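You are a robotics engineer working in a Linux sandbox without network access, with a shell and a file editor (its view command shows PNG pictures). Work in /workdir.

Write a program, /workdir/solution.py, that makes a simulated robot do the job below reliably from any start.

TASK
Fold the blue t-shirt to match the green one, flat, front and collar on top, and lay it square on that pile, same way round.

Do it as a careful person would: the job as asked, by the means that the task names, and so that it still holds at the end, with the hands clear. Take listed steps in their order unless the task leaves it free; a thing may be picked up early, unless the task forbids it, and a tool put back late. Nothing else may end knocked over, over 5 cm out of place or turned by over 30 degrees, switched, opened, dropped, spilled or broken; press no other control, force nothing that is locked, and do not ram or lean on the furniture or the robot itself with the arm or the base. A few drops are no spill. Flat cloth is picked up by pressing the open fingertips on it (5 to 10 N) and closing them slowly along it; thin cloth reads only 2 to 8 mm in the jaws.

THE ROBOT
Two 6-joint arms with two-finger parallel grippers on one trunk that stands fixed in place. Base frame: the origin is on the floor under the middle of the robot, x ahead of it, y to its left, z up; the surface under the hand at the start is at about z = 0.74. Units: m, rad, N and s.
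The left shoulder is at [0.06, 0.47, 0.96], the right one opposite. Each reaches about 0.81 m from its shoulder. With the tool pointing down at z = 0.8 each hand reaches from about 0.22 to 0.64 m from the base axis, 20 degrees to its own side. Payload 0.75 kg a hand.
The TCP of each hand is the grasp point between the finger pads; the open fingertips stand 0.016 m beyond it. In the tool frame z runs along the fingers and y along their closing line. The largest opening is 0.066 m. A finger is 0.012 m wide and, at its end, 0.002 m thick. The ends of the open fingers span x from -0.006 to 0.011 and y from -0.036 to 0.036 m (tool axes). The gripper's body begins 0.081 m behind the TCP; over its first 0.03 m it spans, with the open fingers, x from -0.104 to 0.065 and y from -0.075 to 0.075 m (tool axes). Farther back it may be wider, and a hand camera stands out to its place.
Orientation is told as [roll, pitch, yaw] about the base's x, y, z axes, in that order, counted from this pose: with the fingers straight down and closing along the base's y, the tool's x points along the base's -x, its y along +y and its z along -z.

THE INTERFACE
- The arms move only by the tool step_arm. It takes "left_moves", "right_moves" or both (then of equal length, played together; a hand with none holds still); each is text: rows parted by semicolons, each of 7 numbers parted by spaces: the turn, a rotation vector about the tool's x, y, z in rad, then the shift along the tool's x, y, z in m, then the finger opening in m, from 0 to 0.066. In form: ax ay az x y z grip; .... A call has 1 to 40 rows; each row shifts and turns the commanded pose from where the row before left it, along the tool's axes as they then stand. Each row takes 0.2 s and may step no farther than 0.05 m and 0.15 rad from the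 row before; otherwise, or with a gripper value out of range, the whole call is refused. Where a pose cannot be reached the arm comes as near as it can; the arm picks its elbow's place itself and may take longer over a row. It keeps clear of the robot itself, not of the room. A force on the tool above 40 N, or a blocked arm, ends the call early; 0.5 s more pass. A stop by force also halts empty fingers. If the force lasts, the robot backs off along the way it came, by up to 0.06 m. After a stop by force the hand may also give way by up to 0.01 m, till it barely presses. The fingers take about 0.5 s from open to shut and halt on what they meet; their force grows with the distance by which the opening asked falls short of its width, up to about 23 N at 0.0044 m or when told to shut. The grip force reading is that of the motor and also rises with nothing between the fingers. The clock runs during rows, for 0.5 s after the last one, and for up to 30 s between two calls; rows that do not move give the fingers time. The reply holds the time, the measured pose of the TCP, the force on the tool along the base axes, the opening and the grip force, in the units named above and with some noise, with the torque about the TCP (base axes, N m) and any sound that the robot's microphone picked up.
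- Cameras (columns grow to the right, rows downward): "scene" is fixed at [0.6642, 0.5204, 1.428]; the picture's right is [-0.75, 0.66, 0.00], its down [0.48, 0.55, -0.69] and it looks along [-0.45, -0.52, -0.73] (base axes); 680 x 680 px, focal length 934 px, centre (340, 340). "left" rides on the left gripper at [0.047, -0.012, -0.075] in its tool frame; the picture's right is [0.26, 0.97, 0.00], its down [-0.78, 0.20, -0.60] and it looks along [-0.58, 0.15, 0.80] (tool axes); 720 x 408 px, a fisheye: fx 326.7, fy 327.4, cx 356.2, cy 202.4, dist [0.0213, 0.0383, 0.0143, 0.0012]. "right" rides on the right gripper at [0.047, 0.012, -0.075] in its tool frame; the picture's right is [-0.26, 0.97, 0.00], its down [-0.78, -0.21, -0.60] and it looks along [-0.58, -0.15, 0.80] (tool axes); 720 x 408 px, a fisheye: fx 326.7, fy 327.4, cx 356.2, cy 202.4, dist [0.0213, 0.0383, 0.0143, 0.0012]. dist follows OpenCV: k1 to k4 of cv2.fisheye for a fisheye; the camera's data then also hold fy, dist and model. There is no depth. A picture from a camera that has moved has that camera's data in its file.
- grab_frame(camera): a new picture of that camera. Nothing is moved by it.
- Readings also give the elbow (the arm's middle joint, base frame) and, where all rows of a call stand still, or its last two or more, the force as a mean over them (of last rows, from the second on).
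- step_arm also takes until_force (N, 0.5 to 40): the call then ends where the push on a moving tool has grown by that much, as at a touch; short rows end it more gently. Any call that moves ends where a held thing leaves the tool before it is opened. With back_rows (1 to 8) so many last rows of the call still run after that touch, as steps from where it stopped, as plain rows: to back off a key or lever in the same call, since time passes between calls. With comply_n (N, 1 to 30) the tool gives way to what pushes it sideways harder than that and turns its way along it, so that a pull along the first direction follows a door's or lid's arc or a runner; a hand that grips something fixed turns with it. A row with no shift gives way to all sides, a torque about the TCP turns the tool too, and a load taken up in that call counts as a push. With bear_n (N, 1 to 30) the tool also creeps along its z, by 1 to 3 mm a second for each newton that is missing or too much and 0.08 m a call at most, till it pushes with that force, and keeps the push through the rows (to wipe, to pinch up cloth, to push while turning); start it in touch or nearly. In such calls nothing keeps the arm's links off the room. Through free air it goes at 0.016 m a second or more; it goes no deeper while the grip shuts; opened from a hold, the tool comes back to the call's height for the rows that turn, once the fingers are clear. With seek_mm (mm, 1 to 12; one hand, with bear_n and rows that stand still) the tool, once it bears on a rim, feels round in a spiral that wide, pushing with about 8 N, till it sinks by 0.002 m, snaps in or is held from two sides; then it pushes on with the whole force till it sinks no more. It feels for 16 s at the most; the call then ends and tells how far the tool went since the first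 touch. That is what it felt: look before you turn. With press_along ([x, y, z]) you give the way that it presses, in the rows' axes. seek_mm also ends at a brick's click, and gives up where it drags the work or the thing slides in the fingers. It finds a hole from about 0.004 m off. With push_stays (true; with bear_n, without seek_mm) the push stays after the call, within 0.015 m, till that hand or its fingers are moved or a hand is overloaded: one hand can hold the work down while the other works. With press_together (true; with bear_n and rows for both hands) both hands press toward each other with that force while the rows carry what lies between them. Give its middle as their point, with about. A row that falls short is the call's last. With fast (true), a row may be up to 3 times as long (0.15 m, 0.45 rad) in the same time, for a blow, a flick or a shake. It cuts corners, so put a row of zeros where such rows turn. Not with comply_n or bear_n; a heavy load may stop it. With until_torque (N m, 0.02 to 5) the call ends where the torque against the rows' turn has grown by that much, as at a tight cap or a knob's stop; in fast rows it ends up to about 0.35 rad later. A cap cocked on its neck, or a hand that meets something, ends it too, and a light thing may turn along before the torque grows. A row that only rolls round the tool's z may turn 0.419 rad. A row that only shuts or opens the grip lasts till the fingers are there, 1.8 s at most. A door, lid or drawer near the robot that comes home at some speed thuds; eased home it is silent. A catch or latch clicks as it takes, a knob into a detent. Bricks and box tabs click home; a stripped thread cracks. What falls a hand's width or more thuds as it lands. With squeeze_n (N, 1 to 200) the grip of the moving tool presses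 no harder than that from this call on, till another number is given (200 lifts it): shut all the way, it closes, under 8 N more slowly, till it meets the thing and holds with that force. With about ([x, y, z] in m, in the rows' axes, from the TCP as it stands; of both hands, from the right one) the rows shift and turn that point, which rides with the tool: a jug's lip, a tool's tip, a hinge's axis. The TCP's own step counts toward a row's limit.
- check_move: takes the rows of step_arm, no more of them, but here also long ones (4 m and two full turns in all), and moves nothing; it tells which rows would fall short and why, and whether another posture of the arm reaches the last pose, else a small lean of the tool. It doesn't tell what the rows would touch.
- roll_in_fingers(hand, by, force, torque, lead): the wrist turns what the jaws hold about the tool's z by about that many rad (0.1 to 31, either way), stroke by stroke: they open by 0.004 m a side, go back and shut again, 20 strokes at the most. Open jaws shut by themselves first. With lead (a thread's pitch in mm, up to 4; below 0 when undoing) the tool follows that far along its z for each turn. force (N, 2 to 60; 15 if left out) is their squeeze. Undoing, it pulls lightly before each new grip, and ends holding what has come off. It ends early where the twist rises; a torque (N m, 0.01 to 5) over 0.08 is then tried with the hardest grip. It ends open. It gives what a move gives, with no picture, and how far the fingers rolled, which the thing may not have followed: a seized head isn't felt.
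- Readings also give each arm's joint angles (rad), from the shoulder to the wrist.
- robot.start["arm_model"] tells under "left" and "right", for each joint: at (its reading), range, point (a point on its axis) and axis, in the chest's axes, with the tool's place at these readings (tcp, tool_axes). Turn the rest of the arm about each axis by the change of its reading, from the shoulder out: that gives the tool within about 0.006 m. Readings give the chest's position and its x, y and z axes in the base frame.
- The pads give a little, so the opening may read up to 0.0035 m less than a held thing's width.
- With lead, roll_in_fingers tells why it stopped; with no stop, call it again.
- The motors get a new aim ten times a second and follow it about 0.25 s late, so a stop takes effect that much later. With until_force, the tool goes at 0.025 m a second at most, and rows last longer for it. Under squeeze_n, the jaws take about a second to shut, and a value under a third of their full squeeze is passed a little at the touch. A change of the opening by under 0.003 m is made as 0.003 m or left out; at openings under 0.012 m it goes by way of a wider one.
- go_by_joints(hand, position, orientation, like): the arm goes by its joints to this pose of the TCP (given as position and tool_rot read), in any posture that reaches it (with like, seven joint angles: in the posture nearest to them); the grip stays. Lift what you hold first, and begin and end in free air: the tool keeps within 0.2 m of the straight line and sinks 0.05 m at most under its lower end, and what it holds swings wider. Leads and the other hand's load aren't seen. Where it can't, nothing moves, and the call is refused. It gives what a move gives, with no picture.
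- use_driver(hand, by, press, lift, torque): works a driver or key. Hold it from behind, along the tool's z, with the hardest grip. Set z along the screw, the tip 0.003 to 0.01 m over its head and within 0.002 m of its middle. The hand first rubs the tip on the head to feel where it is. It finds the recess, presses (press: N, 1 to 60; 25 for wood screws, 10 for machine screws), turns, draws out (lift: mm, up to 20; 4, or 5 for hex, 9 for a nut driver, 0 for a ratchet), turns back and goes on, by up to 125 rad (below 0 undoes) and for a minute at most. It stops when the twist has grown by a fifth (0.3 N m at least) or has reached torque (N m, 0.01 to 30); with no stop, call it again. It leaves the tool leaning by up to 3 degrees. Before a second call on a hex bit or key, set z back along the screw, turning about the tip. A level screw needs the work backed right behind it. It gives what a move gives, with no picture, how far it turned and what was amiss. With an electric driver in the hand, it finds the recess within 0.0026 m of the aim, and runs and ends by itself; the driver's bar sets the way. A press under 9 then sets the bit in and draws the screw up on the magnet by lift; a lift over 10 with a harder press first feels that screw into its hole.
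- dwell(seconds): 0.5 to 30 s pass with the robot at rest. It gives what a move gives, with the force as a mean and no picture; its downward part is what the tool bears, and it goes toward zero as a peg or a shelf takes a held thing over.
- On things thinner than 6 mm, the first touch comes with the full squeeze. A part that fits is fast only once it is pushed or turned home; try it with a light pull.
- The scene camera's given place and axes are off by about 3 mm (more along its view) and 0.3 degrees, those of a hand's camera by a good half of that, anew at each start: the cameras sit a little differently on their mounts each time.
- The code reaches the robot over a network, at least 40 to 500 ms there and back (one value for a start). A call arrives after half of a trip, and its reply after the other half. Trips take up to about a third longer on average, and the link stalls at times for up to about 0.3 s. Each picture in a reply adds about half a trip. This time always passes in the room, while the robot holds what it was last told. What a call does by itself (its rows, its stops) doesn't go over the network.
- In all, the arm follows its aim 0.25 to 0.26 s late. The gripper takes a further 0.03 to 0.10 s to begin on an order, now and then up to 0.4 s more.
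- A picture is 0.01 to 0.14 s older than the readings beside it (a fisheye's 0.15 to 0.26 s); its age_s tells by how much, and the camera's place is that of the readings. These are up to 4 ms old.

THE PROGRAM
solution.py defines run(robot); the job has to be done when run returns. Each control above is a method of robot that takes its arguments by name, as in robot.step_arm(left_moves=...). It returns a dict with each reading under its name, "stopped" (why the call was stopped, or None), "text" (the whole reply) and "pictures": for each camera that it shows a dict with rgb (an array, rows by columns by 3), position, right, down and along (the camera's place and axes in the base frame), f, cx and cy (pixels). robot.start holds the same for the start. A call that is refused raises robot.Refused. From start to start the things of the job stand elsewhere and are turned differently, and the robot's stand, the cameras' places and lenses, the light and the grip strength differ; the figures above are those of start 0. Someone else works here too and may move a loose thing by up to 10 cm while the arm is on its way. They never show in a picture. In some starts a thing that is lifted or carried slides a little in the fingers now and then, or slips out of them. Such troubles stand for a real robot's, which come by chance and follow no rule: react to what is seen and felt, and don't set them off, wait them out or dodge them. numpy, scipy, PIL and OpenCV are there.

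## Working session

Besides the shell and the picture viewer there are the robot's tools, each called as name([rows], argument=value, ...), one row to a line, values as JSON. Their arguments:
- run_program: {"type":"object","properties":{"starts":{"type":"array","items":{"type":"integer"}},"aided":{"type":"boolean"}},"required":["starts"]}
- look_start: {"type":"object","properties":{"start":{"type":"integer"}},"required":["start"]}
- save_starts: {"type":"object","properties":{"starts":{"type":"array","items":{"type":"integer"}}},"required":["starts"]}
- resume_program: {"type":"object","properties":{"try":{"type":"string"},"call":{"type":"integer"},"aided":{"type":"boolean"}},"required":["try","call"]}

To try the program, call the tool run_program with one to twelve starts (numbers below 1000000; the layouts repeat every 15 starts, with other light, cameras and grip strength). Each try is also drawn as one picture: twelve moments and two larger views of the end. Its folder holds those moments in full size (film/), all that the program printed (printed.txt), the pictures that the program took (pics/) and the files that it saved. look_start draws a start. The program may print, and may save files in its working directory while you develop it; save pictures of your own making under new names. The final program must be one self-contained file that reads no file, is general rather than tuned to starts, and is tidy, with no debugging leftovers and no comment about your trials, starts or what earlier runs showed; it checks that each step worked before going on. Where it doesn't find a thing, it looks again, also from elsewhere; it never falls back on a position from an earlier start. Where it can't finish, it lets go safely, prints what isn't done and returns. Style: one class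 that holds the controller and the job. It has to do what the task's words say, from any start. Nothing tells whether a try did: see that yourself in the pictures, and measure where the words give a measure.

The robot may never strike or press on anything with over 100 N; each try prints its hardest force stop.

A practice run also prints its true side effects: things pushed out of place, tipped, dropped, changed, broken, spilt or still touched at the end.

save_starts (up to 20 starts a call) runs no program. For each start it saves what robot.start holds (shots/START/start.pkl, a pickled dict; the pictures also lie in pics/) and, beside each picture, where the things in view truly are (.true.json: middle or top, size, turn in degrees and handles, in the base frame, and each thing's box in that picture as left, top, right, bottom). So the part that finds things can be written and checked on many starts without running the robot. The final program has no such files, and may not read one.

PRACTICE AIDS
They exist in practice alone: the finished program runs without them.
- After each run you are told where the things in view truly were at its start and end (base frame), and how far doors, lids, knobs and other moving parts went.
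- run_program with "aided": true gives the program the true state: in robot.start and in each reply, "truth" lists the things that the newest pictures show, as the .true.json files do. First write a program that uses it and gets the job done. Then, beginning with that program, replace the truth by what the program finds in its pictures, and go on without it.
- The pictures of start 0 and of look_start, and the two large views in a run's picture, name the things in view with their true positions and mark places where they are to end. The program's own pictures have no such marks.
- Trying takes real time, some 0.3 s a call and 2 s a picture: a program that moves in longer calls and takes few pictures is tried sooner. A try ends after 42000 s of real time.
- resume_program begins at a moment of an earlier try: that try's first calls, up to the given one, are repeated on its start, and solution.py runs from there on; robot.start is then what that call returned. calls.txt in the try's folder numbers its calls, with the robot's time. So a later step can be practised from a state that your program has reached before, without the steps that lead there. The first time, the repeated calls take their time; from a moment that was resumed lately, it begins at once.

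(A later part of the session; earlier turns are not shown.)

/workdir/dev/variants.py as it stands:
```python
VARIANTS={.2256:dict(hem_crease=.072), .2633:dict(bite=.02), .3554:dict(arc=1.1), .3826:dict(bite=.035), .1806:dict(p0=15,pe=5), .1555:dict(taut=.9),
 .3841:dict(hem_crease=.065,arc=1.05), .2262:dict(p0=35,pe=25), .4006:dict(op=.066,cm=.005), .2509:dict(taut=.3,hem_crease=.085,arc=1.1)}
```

View /tmp/a.png

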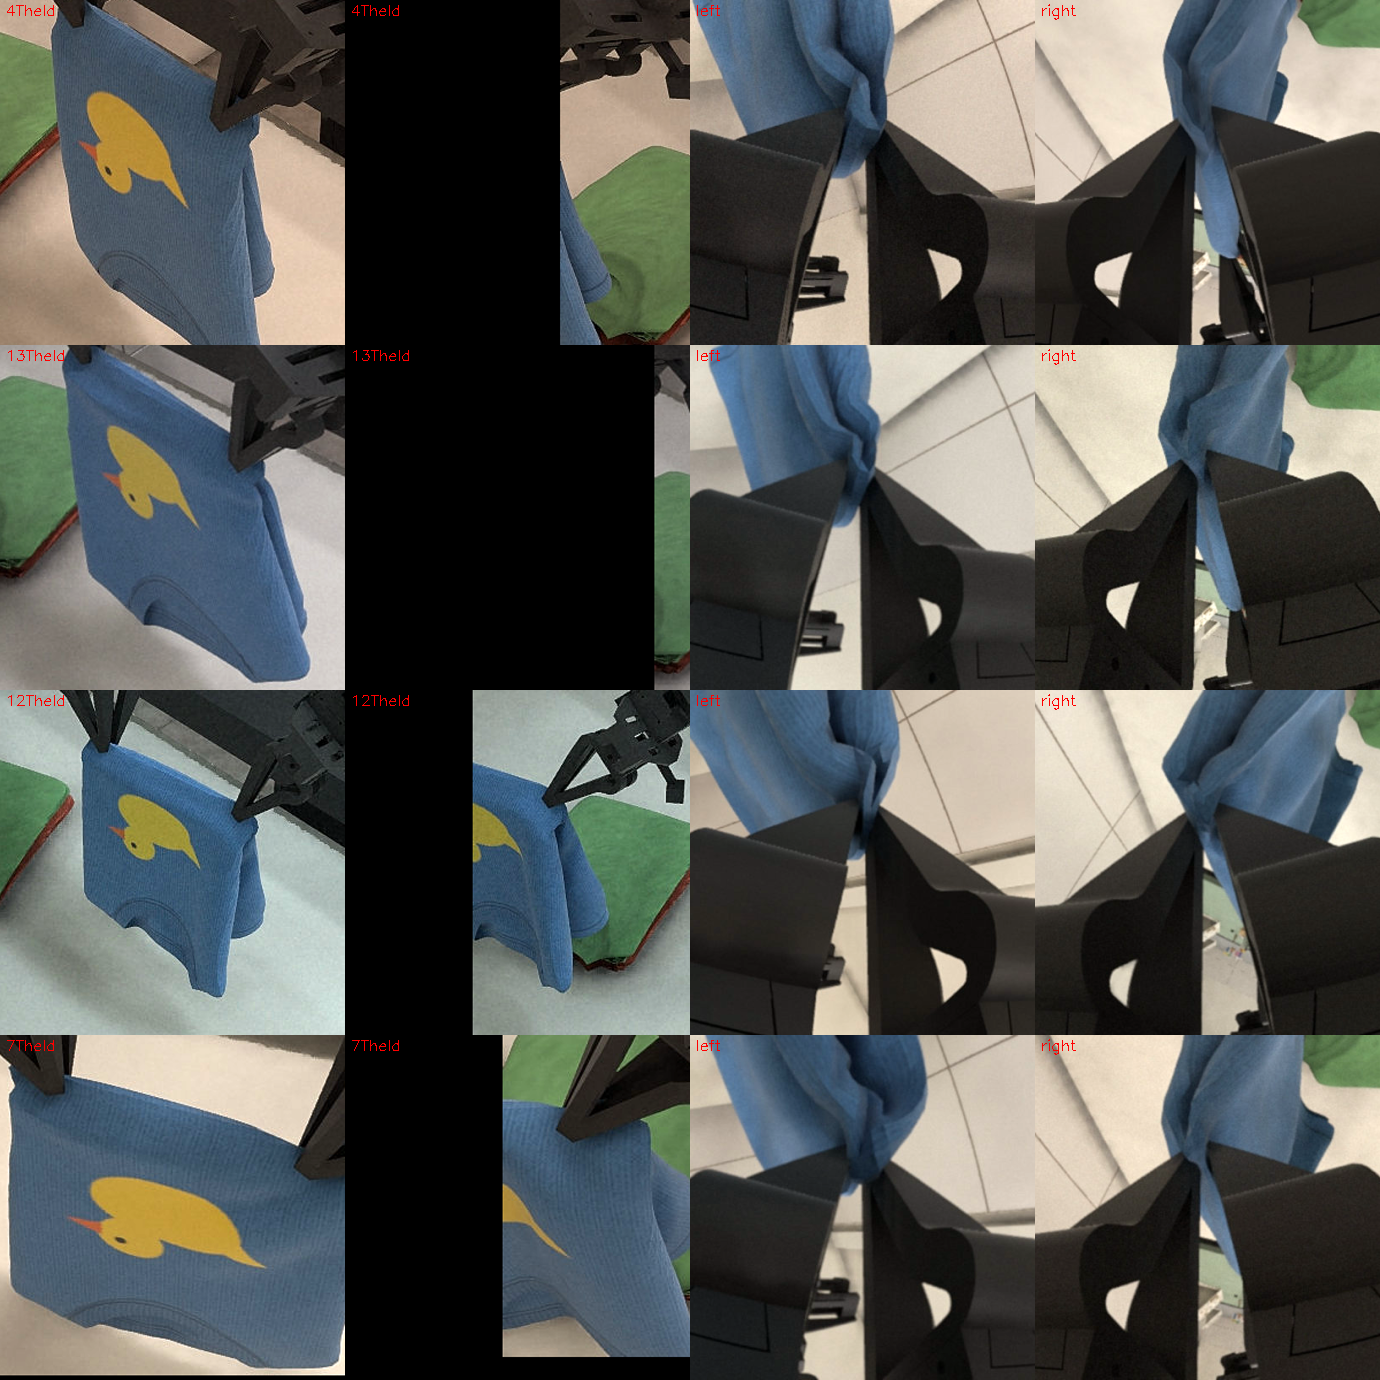

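```bash
cd /workdir/dev; wc -l main.py wrap.py fake2.py show.py variants.py; cat mk.sh; sed -n 1,420p main.py
```

```text
  835 main.py
   78 wrap.py
   49 fake2.py
   54 show.py
    2 variants.py
 1018 total
#!/bin/bash
cd /workdir/dev; (cat main.py; echo; cat variants.py; cat wrap.py) > ../solution.py
"""Fold the blue t-shirt like the green one and lay it square on the pile.

The shirt lies flat, back up, with its hem toward the robot. Both hands fold
its sides in and its hem up to the collar, turn the packet half round on the
table, lift it by the fold and lay it down front up. As the pile lies out of
the left hand's reach, it is slid nearer for this and slid back afterwards.

A frame is [x, y, angle] on the table. In a shirt's frame u runs from the hem
to the collar and v to the left. A shape is a shirt's frame followed, for the
left and the right side, by the u and |v| of the near corner and the |v| of the
crease at the shoulder, or by three NaN where that side lies open.
A pose is [x, y, z, yaw, lean x, lean y, opening] of the fingertips.
"""
import cv2
import numpy as np
from scipy.optimize import least_squares
from scipy.spatial.transform import Rotation

rad = np.radians
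KEEP = np.nan

# The robot
SIDE = {"left": 1, "right": -1}
SHOULDER = {hand: np.array([0.06, 0.47 * s, 0.96]) for hand, s in SIDE.items()}
UPPER_ARM, FOREARM, HAND, FINGERTIP, OPEN = 0.3058, 0.300, 0.216, 0.016, 0.066
POINTING_DOWN = np.diag([-1.0, 1.0, -1.0])
GRIPPER_HULL = np.array(
    [(x, y, -0.097) for x in (-0.012, 0.012) for y in (-0.075, 0.075)]
    + [(x, y, z) for x in (-0.104, 0.065) for y in (-0.012, 0.012) for z in (-0.097, -0.127)])
TRUNK_FRONT = 0.190
JOINT_ERROR = rad([1.0, 0.7, 0.7, 3.0, 2.0, 4.0])
SAG = 0.018
FREE = 0.047

# The table and the shirts
TABLE, PILE_TOP = 0.740, 0.782
HIDDEN, OTHER, BLUE, GREEN = range(4)
PATTERN = np.array([(0.0, 0.1665), (0.262, 0.1665), (0.247, 0.207), (0.340, 0.259), (0.402, 0.150),
                    (0.437, 0.068), (0.450, 0.054), (0.439, 0.028), (0.436, 0.0)])
HEM_CORNER, CUFF_CORNER = PATTERN[0], PATTERN[3]
LENGTH, SHOULDER_U = 0.450, 0.425
LIES_OPEN = [np.nan] * 3
FOLDED = [0.221, 0.0945, 0.0945]

V = dict(hem_crease=0.080, shoulder_crease=0.097, arc=0.9, hem_bite=0.042, hem_lean=35, roll=1.5, back=0.02,
         hem_gap=0.055, bite=0.027, inset=0.026, p0=25, pe=15, taut=0.6, op=0.05, cm=0.025, end=0.0, u0=0.005)


def unit(vector):
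    return np.asarray(vector, float) / np.linalg.norm(vector)


def wrap(angle):
    return (angle + np.pi) % (2 * np.pi) - np.pi


def heading(angle):
    return np.array([np.cos(angle), np.sin(angle)])


def bearing(vector):
    return np.arctan2(vector[1], vector[0])


def turned(points, angle):
    c, s = heading(angle)
    return np.asarray(points, float) @ np.array([[c, s], [-s, c]])


def place(frame, points):
    """Points given in a frame, on the table."""
    return frame[:2] + turned(points, frame[2])


def local(frame, points):
    """Points on the table, in a frame."""
    return turned(points - frame[:2], -frame[2])


def outline(shape):
    """The polygon of a shape on the table."""
    halves = []
    for side, (near, near_v, far_v) in zip((1, -1), shape[3:].reshape(2, 3)):
        half = PATTERN
        if not np.isnan(near):
            shoulder = np.interp(far_v, PATTERN[[5, 4], 1], PATTERN[[5, 4], 0])
            half = np.vstack([(near, near_v), (shoulder, far_v), PATTERN[5:]])
        halves.append(half * [1, side])
    return place(shape, np.vstack([halves[0], halves[1][-2::-1]]))


def near_corners(shape):
    """The left and the right corner at the end away from the collar."""
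    return outline(shape)[[0, -1]]


def box(shape):
    """The frame in the middle of a folded shape, and its length and width."""
    left, right = shape[3:].reshape(2, 3)
    near = near_corners(shape).mean(0)
    angle = bearing(place(shape, (SHOULDER_U, (left[2] - right[2]) / 2)) - near)
    length = (place(shape, (LENGTH, 0)) - near) @ heading(angle)
    size = np.array([length, (left[1:].sum() + right[1:].sum()) / 2])
    return np.r_[near + length / 2 * heading(angle), angle], size


def carried(shape, start, end):
    """A shape after the motion that takes one frame to another."""
    return np.r_[place(end, local(start, shape[:2])), shape[2] + end[2] - start[2], shape[3:]]


def distances(polygon, points):
    """Signed distances of points from a polygon's edge."""
    edges = np.roll(polygon, -1, 0) - polygon
    gaps = points[:, None] - polygon
    along = np.clip((gaps * edges).sum(-1) / (edges * edges).sum(-1), 0, 1)
    gaps = gaps - along[..., None] * edges
    lengths = np.hypot(gaps[..., 0], gaps[..., 1])
    rows, nearest = np.arange(len(points)), lengths.argmin(1)
    gaps, edges = gaps[rows, nearest], edges[nearest]
    return lengths[rows, nearest] * np.sign(gaps[:, 1] * edges[:, 0] - gaps[:, 0] * edges[:, 1])


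def robust_fit(residuals, count):
    """Parameters, in units of their spread, that make most residuals (in m) small."""
    x = np.zeros(count)
    for scale, loss in ((0.02, "soft_l1"), (0.008, "cauchy"), (0.003, "cauchy")):
        x = least_squares(lambda y: np.r_[residuals(y), 0.008 * y], x, loss=loss, f_scale=scale, max_nfev=12).x
    return x


def pose(xy=(KEEP, KEEP), z=KEEP, yaw=KEEP, lean=(KEEP, KEEP), grip=KEEP):
    """A pose; what is left out stays as it is."""
    return np.array([xy[0], xy[1], z, yaw, lean[0], lean[1], grip], float)


def leaning(degrees, toward):
    return rad(degrees) * heading(toward)


def tilted(xy, z, yaw, degrees=0.0, grip=KEEP):
    return pose(xy, z, yaw, leaning(degrees, yaw), grip)


def facing(hand, xy, z, angle, tilt=33.0, pitch=0.0, grip=KEEP):
    """A pose that faces the other hand and closes along the angle, toward which it is pitched."""
    yaw = angle - SIDE[hand] * np.pi / 2
    return pose(xy, z, yaw, leaning(tilt, yaw) + leaning(pitch, angle), grip)


def tool_axes(p):
    turn = Rotation.from_rotvec([p[5], -p[4], 0]) * Rotation.from_rotvec([0, 0, p[3]])
    return turn.as_matrix() @ POINTING_DOWN


def pose_at(tip, axes, like):
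    """The pose with this tip and these axes that has the turn and the opening of another."""
    lean = np.arccos(np.clip(-axes[2, 2], -1, 1)) * heading(bearing(axes[:2, 2]))
    upright = Rotation.from_rotvec([-lean[1], lean[0], 0]).as_matrix() @ axes
    return pose(tip, tip[2], like[3] + wrap(bearing(-upright[:, 0]) - like[3]), lean, like[6])


def displaced(p, twist):
    return pose_at(p[:3] + twist[3:], Rotation.from_rotvec(twist[:3]).as_matrix() @ tool_axes(p), p)


def arm_links(hand, p):
    """The wrist from the shoulder, and the directions of upper arm, forearm and hand."""
    lean = np.hypot(p[..., 4], p[..., 5])[..., None] + 1e-9
    fingers = np.concatenate([p[..., 4:6] * np.sin(lean) / lean, -np.cos(lean)], -1)
    wrist = p[..., :3] - HAND * fingers - SHOULDER[hand]
    radius = np.hypot(wrist[..., 0], wrist[..., 1])[..., None]
    span = np.minimum(np.hypot(radius, wrist[..., 2:]), 0.605)
    links = []
    for sign, a, b in ((1, UPPER_ARM, FOREARM), (-1, FOREARM, UPPER_ARM)):
        rise = np.arctan2(wrist[..., 2:], radius) + sign * np.arccos((a * a + span ** 2 - b * b) / (2 * a * span))
        links.append(np.concatenate([wrist[..., :2] / radius * np.cos(rise), np.sin(rise)], -1))
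    return wrist, links[0], links[1], fingers


def strain(hand, p):
    """Above zero where the arm is overstretched, at its shoulder's stop or straight at the wrist."""
    wrist, upper, fore, fingers = arm_links(hand, p)
    bend = np.arccos(np.clip((fore * fingers).sum(-1), -1, 1))
    return np.maximum.reduce([np.linalg.norm(wrist, axis=-1) - 0.586,
                              0.1 * (rad(10) - np.arcsin(upper[..., 2])), 0.1 * (rad(18) - bend)])


def within_reach(hand, p, slack=0.0):
    """The pose, leaning outward by as much as the arm needs."""
    if strain(hand, p) <= slack:
        return p
    leans = np.array(sorted(np.arange(-30, 70, 0.5), key=abs))
    options = np.tile(p, (len(leans), 1))
    options[:, 4:6] += rad(leans)[:, None] * unit(p[:2] - SHOULDER[hand][:2])
    return options[np.argmin(np.maximum(strain(hand, options), slack))]


def joint_twists(hand, p):
    """The turn and the shift of the fingertips for each radian of each joint."""
    wrist, upper, fore, fingers = arm_links(hand, p)
    across = unit([-wrist[1], wrist[0], 0])
    axes = np.array([(0, 0, 1), across, across, fore, unit(np.cross(fore, fingers)), fingers])
    points = SHOULDER[hand] + np.array([np.zeros(3), np.zeros(3), UPPER_ARM * upper, wrist, wrist, wrist])
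    return np.hstack([axes, np.cross(axes, p[:3] - points)])


def clears_trunk(p):
    hull = p[:3] + GRIPPER_HULL @ tool_axes(p).T
    return p[0] > TRUNK_FRONT + 0.04 and ((hull[:, 0] > TRUNK_FRONT) | (hull[:, 2] > 0.85)).all()


def step_row(a, b):
    """The row of step_arm that leads from one pose to another."""
    axes_a, axes_b = tool_axes(a), tool_axes(b)
    shift = b[:3] - FINGERTIP * axes_b[:, 2] - a[:3] + FINGERTIP * axes_a[:, 2]
    return np.r_[Rotation.from_matrix(axes_a.T @ axes_b).as_rotvec(), axes_a.T @ shift, b[6]]


class ShirtFolder:
    """Drives the two arms by what the hand cameras show, and does the job with them."""

    def __init__(self, robot):
        self.robot = robot
        self.reply = robot.start
        self.joint_errors = {hand: np.zeros(6) for hand in SIDE}
        self.sent = {hand: self.read_pose(hand, pose(yaw=0.0, grip=OPEN)) for hand in SIDE}
        self.aim = dict(self.sent)
        self.rays = {}

    # Moving

    def read_pose(self, hand, like):
        axes = Rotation.from_euler("xyz", self.reply[hand + "_tool_rot"]).as_matrix() @ POINTING_DOWN
        return pose_at(np.array(self.reply[hand + "_position"]) + FINGERTIP * axes[:, 2], axes, like)

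    def true_pose(self, hand):
        read = self.read_pose(hand, self.sent[hand])
        return displaced(read, self.joint_errors[hand] @ joint_twists(hand, read))

    def motor_pose(self, hand, wanted):
        """What to ask of the motors so that the fingertips truly come to a pose."""
        wanted = p = within_reach(hand, wanted)
        for _ in range(2):
            p = displaced(wanted, -self.joint_errors[hand] @ joint_twists(hand, p))
        return within_reach(hand, p, 0.003)

    @staticmethod
    def rows_between(start, end, step):
        """The poses, by hand, of the rows that lead from one set of poses to another."""
        count = max(max(np.linalg.norm((end[h] - start[h])[:3]) / step,
                        np.linalg.norm((end[h] - start[h])[3:6]) / 0.146) for h in start)
        way = [start]
        for part in np.linspace(0, 1, int(count) + 2)[1:]:
            a = way[-1]
            b = {h: within_reach(h, start[h] + (end[h] - start[h]) * part, 0.008) for h in start}
            rows = [step_row(a[h], b[h]) for h in start]
            pieces = max(max(np.linalg.norm(r[:3]) / 0.148, np.linalg.norm(r[3:6]) / 0.049) for r in rows)
            way += [{h: a[h] + (b[h] - a[h]) * f for h in start} for f in np.linspace(0, 1, int(pieces) + 2)[1:]]
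        return way[1:]

    def play(self, way):
        """Run rows to these motor poses. False if the robot did not get through them."""
        for first in range(0, len(way), 40):
            poses = [self.sent] + way[first:first + 40]
            moves = {hand + "_moves": ";".join(" ".join(f"{value:.5f}" for value in step_row(a[hand], b[hand]))
                                               for a, b in zip(poses, poses[1:])) for hand in way[0]}
            self.reply = self.robot.step_arm(**moves)
            self.sent = {**self.sent, **poses[-1]}
            if self.reply["stopped"] or "hand out of reach" in self.reply["text"]:
                for hand in way[0]:
                    self.sent[hand] = self.read_pose(hand, self.sent[hand])
                    self.aim[hand] = self.true_pose(hand)
                return False
        return True

    def move(self, *keys, rest=0):
        """Go through keys of (poses by hand, length of a row), then stand still for some rows."""
        hands = [hand for hand in SIDE if any(hand in poses for poses, _ in keys)]
        way = [{hand: self.sent[hand] for hand in hands}]
        for poses, step in keys:
            end = dict(way[-1])
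            for hand, p in poses.items():
                self.aim[hand] = np.where(np.isnan(p), self.aim[hand], p)
                end[hand] = self.motor_pose(hand, self.aim[hand])
            way += self.rows_between(way[-1], end, step)
        return self.play(way[1:] + way[-1:] * rest)

    def set_grip(self, hands, opening):
        for _ in range(2):
            for hand in hands:
                self.aim[hand] = np.r_[self.aim[hand][:6], opening]
            if self.play([{hand: np.r_[self.sent[hand][:6], opening] for hand in hands}]):
                return

    def holds(self, hand):
        return 0.0006 < self.reply[hand + "_opening"] < 0.025

    def lifted(self, z=0.89):
        """The key that takes both hands straight up, clear of the cloth and the pile."""
        return {hand: pose(z=max(self.aim[hand][2], z)) for hand in SIDE}, 0.04

    def parked(self, hand):
        return tilted((0.34, 0.40 * SIDE[hand]), 1.03, -SIDE[hand] * rad(40), grip=OPEN)

    # Seeing

    def look(self, camera):
        """A view: each pixel's label, with the camera's place as the motors tell it."""
        picture = self.robot.grab_frame(camera=camera)["pictures"][camera]
        if camera not in self.rays:
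            self.rays[camera] = self.pixel_rays(picture)
        view = {"camera": camera, "place": np.array(picture["position"], float),
                "axes": np.array([picture["right"], picture["down"], picture["along"]], float).T}
        if camera in SIDE:
            read = self.read_pose(camera, self.sent[camera])
            view["tip"], view["twists"] = read[:3], joint_twists(camera, read)
        image = cv2.GaussianBlur(picture["rgb"], (0, 0), 0.8).astype(np.float32) + 1
        spots, _ = self.on_plane(view, self.rays[camera][::6, ::6].reshape(-1, 3), TABLE)
        colours = image[::6, ::6].reshape(-1, 3)
        on_table = (np.abs(spots[:, 0] - 0.55) < 0.32) & (np.abs(spots[:, 1]) < 0.6)
        colours = colours[on_table] if on_table.sum() > 100 else colours
        pale = colours.min(1)
        image /= np.median(colours[pale >= 0.8 * np.percentile(pale, 98)], axis=0)
        red, green, blue = np.moveaxis(image, -1, 0)
        bright = image.max(-1)
        labels = np.where((bright > 0.42) | ((red > 1.6 * green) & (red > 0.2)), OTHER, HIDDEN).astype(np.uint8)
        labels[(blue > 1.45 * red) & (bright > 0.25)] = BLUE
        labels[(green > 1.18 * red) & (green > 1.2 * blue) & (bright > 0.2)] = GREEN
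        view["labels"] = cv2.medianBlur(labels, 3)
        return view

    @staticmethod
    def pixel_rays(picture):
        height, width = picture["rgb"].shape[:2]
        columns, rows = np.meshgrid(np.arange(width), np.arange(height))
        flat = np.stack([(columns - picture["cx"]) / picture["f"],
                         (rows - picture["cy"]) / picture.get("fy", picture["f"])], -1)
        if picture.get("model") == "fisheye":
            flat = cv2.fisheye.undistortPoints(flat, np.eye(3), np.array(picture["dist"], float))
        rays = np.dstack([flat, np.ones((height, width))])
        return rays / np.linalg.norm(rays, axis=-1, keepdims=True)

    def on_plane(self, view, rays, z, joint_errors=None):
        """Where a view's rays meet a level plane, and the sine of their slope."""
        origin, axes = view["place"], view["axes"]
        if view["camera"] in SIDE:
            twist = (joint_errors or self.joint_errors)[view["camera"]] @ view["twists"]
            turn = Rotation.from_rotvec(twist[:3]).as_matrix()
            origin, axes = view["tip"] + twist[3:] + turn @ (origin - view["tip"]), turn @ axes
        rays = rays @ axes.T
        slope = np.maximum(-rays[:, 2], 0.02)
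        return origin[:2] + rays[:, :2] * ((origin[2] - z) / slope)[:, None], slope

    def edge_rays(self, view, colour):
        """The rays to the rim of a colour, except where the robot makes that rim."""
        labels = view["labels"]
        patch = cv2.morphologyEx((labels == colour).astype(np.uint8), cv2.MORPH_OPEN, np.ones((5, 5)))
        rim = cv2.morphologyEx(patch, cv2.MORPH_GRADIENT, cv2.getStructuringElement(cv2.MORPH_CROSS, (3, 3)))
        hidden = cv2.morphologyEx((labels == HIDDEN).astype(np.uint8), cv2.MORPH_OPEN, np.ones((5, 5)))
        return self.rays[view["camera"]][(rim > 0) & (cv2.dilate(hidden, np.ones((9, 9))) == 0)]

    def edge_points(self, views, colour, z):
        """The rim of a colour on the table, one point to a small cell."""
        points = [np.zeros((0, 2))]
        for view in views:
            spots, slope = self.on_plane(view, self.edge_rays(view, colour), z)
            spots = spots[slope > 0.6]
            points.append(spots[np.unique(np.round(spots / 0.004), axis=0, return_index=True)[1]])
        return np.vstack(points)

    def search(self, views, colour, z, shape, sweep):
        """The shape, moved to where it best covers a colour when turned by up to sweep degrees."""
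        cell, corner, cells = 0.01, np.array([-0.2, -1.1]), (160, 220)
        votes = np.zeros(cells, np.float32)
        for view in views:
            labels = view["labels"][::3, ::3].ravel()
            spots, slope = self.on_plane(view, self.rays[view["camera"]][::3, ::3].reshape(-1, 3), z)
            index = np.round((spots - corner) / cell).astype(int)
            seen = (labels != HIDDEN) & (slope > 0.4) & ((index >= 0) & (index < cells)).all(1)
            np.add.at(votes, tuple(index[seen].T), np.where(labels[seen] == colour, 1, -1))
        middle = np.r_[outline(shape).mean(0), 0.0]
        matches = []
        for turn in rad(np.arange(-sweep, sweep + 1, 5)):
            polygon = outline(carried(shape, middle, np.array([0.4, 0.4, turn])))
            stamp = cv2.fillPoly(np.zeros((81, 81), np.float32), [np.round(polygon[:, ::-1] / cell).astype(np.int32)], 1)
            scores = cv2.matchTemplate(np.sign(votes), stamp, cv2.TM_CCORR)
            best = np.array(np.unravel_index(scores.argmax(), scores.shape))
            matches.append((scores.max(), *(corner + cell * best + 0.4), turn))
        return carried(shape, middle, np.array(max(matches)[1:]))

    def measure(self, views, colour, z, guess, sweep):
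        """The shape that fits the rim of a colour, or None if the views show no such thing."""
        shape = self.search(views, colour, z, guess, sweep)
        points = self.edge_points(views, colour, z)
        points = points[np.abs(distances(outline(shape), points)) < 0.06]
        if len(points) < 60:
            return None
        middle = np.r_[outline(shape).mean(0), 0.0]

        def varied(x):
            cut = shape + np.r_[0, 0, 0, 0.015 * x[3:]]
            return carried(cut, middle, middle + x[:3] * [0.03, 0.03, rad(6)])

        shape = varied(robust_fit(lambda x: distances(outline(varied(x)), points), 9))
        return shape if (np.abs(distances(outline(shape), points)) < 0.01).mean() > 0.6 else None

    def viewpoint(self, hand, xy, z, yaw, tilt=0.0):
        """A pose to look from, drawn in toward the shoulder until the hand needs little more lean."""
        p = tilted((max(xy[0], 0.28), xy[1]), z, yaw, tilt, OPEN)
        while strain(hand, p) > 0.025:
            p[:2] -= 0.01 * unit(p[:2] - SHOULDER[hand][:2])
        return p

    def find_blue(self, guess, z, sweep=30):
        """Look down on the blue shirt from both sides, and from elsewhere if need be."""
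        polygon = outline(guess)
        middle = (polygon.min(0) + polygon.max(0)) / 2
        spread = max(0.155, 0.4 * np.ptp(polygon[:, 1]))
        views = []
```

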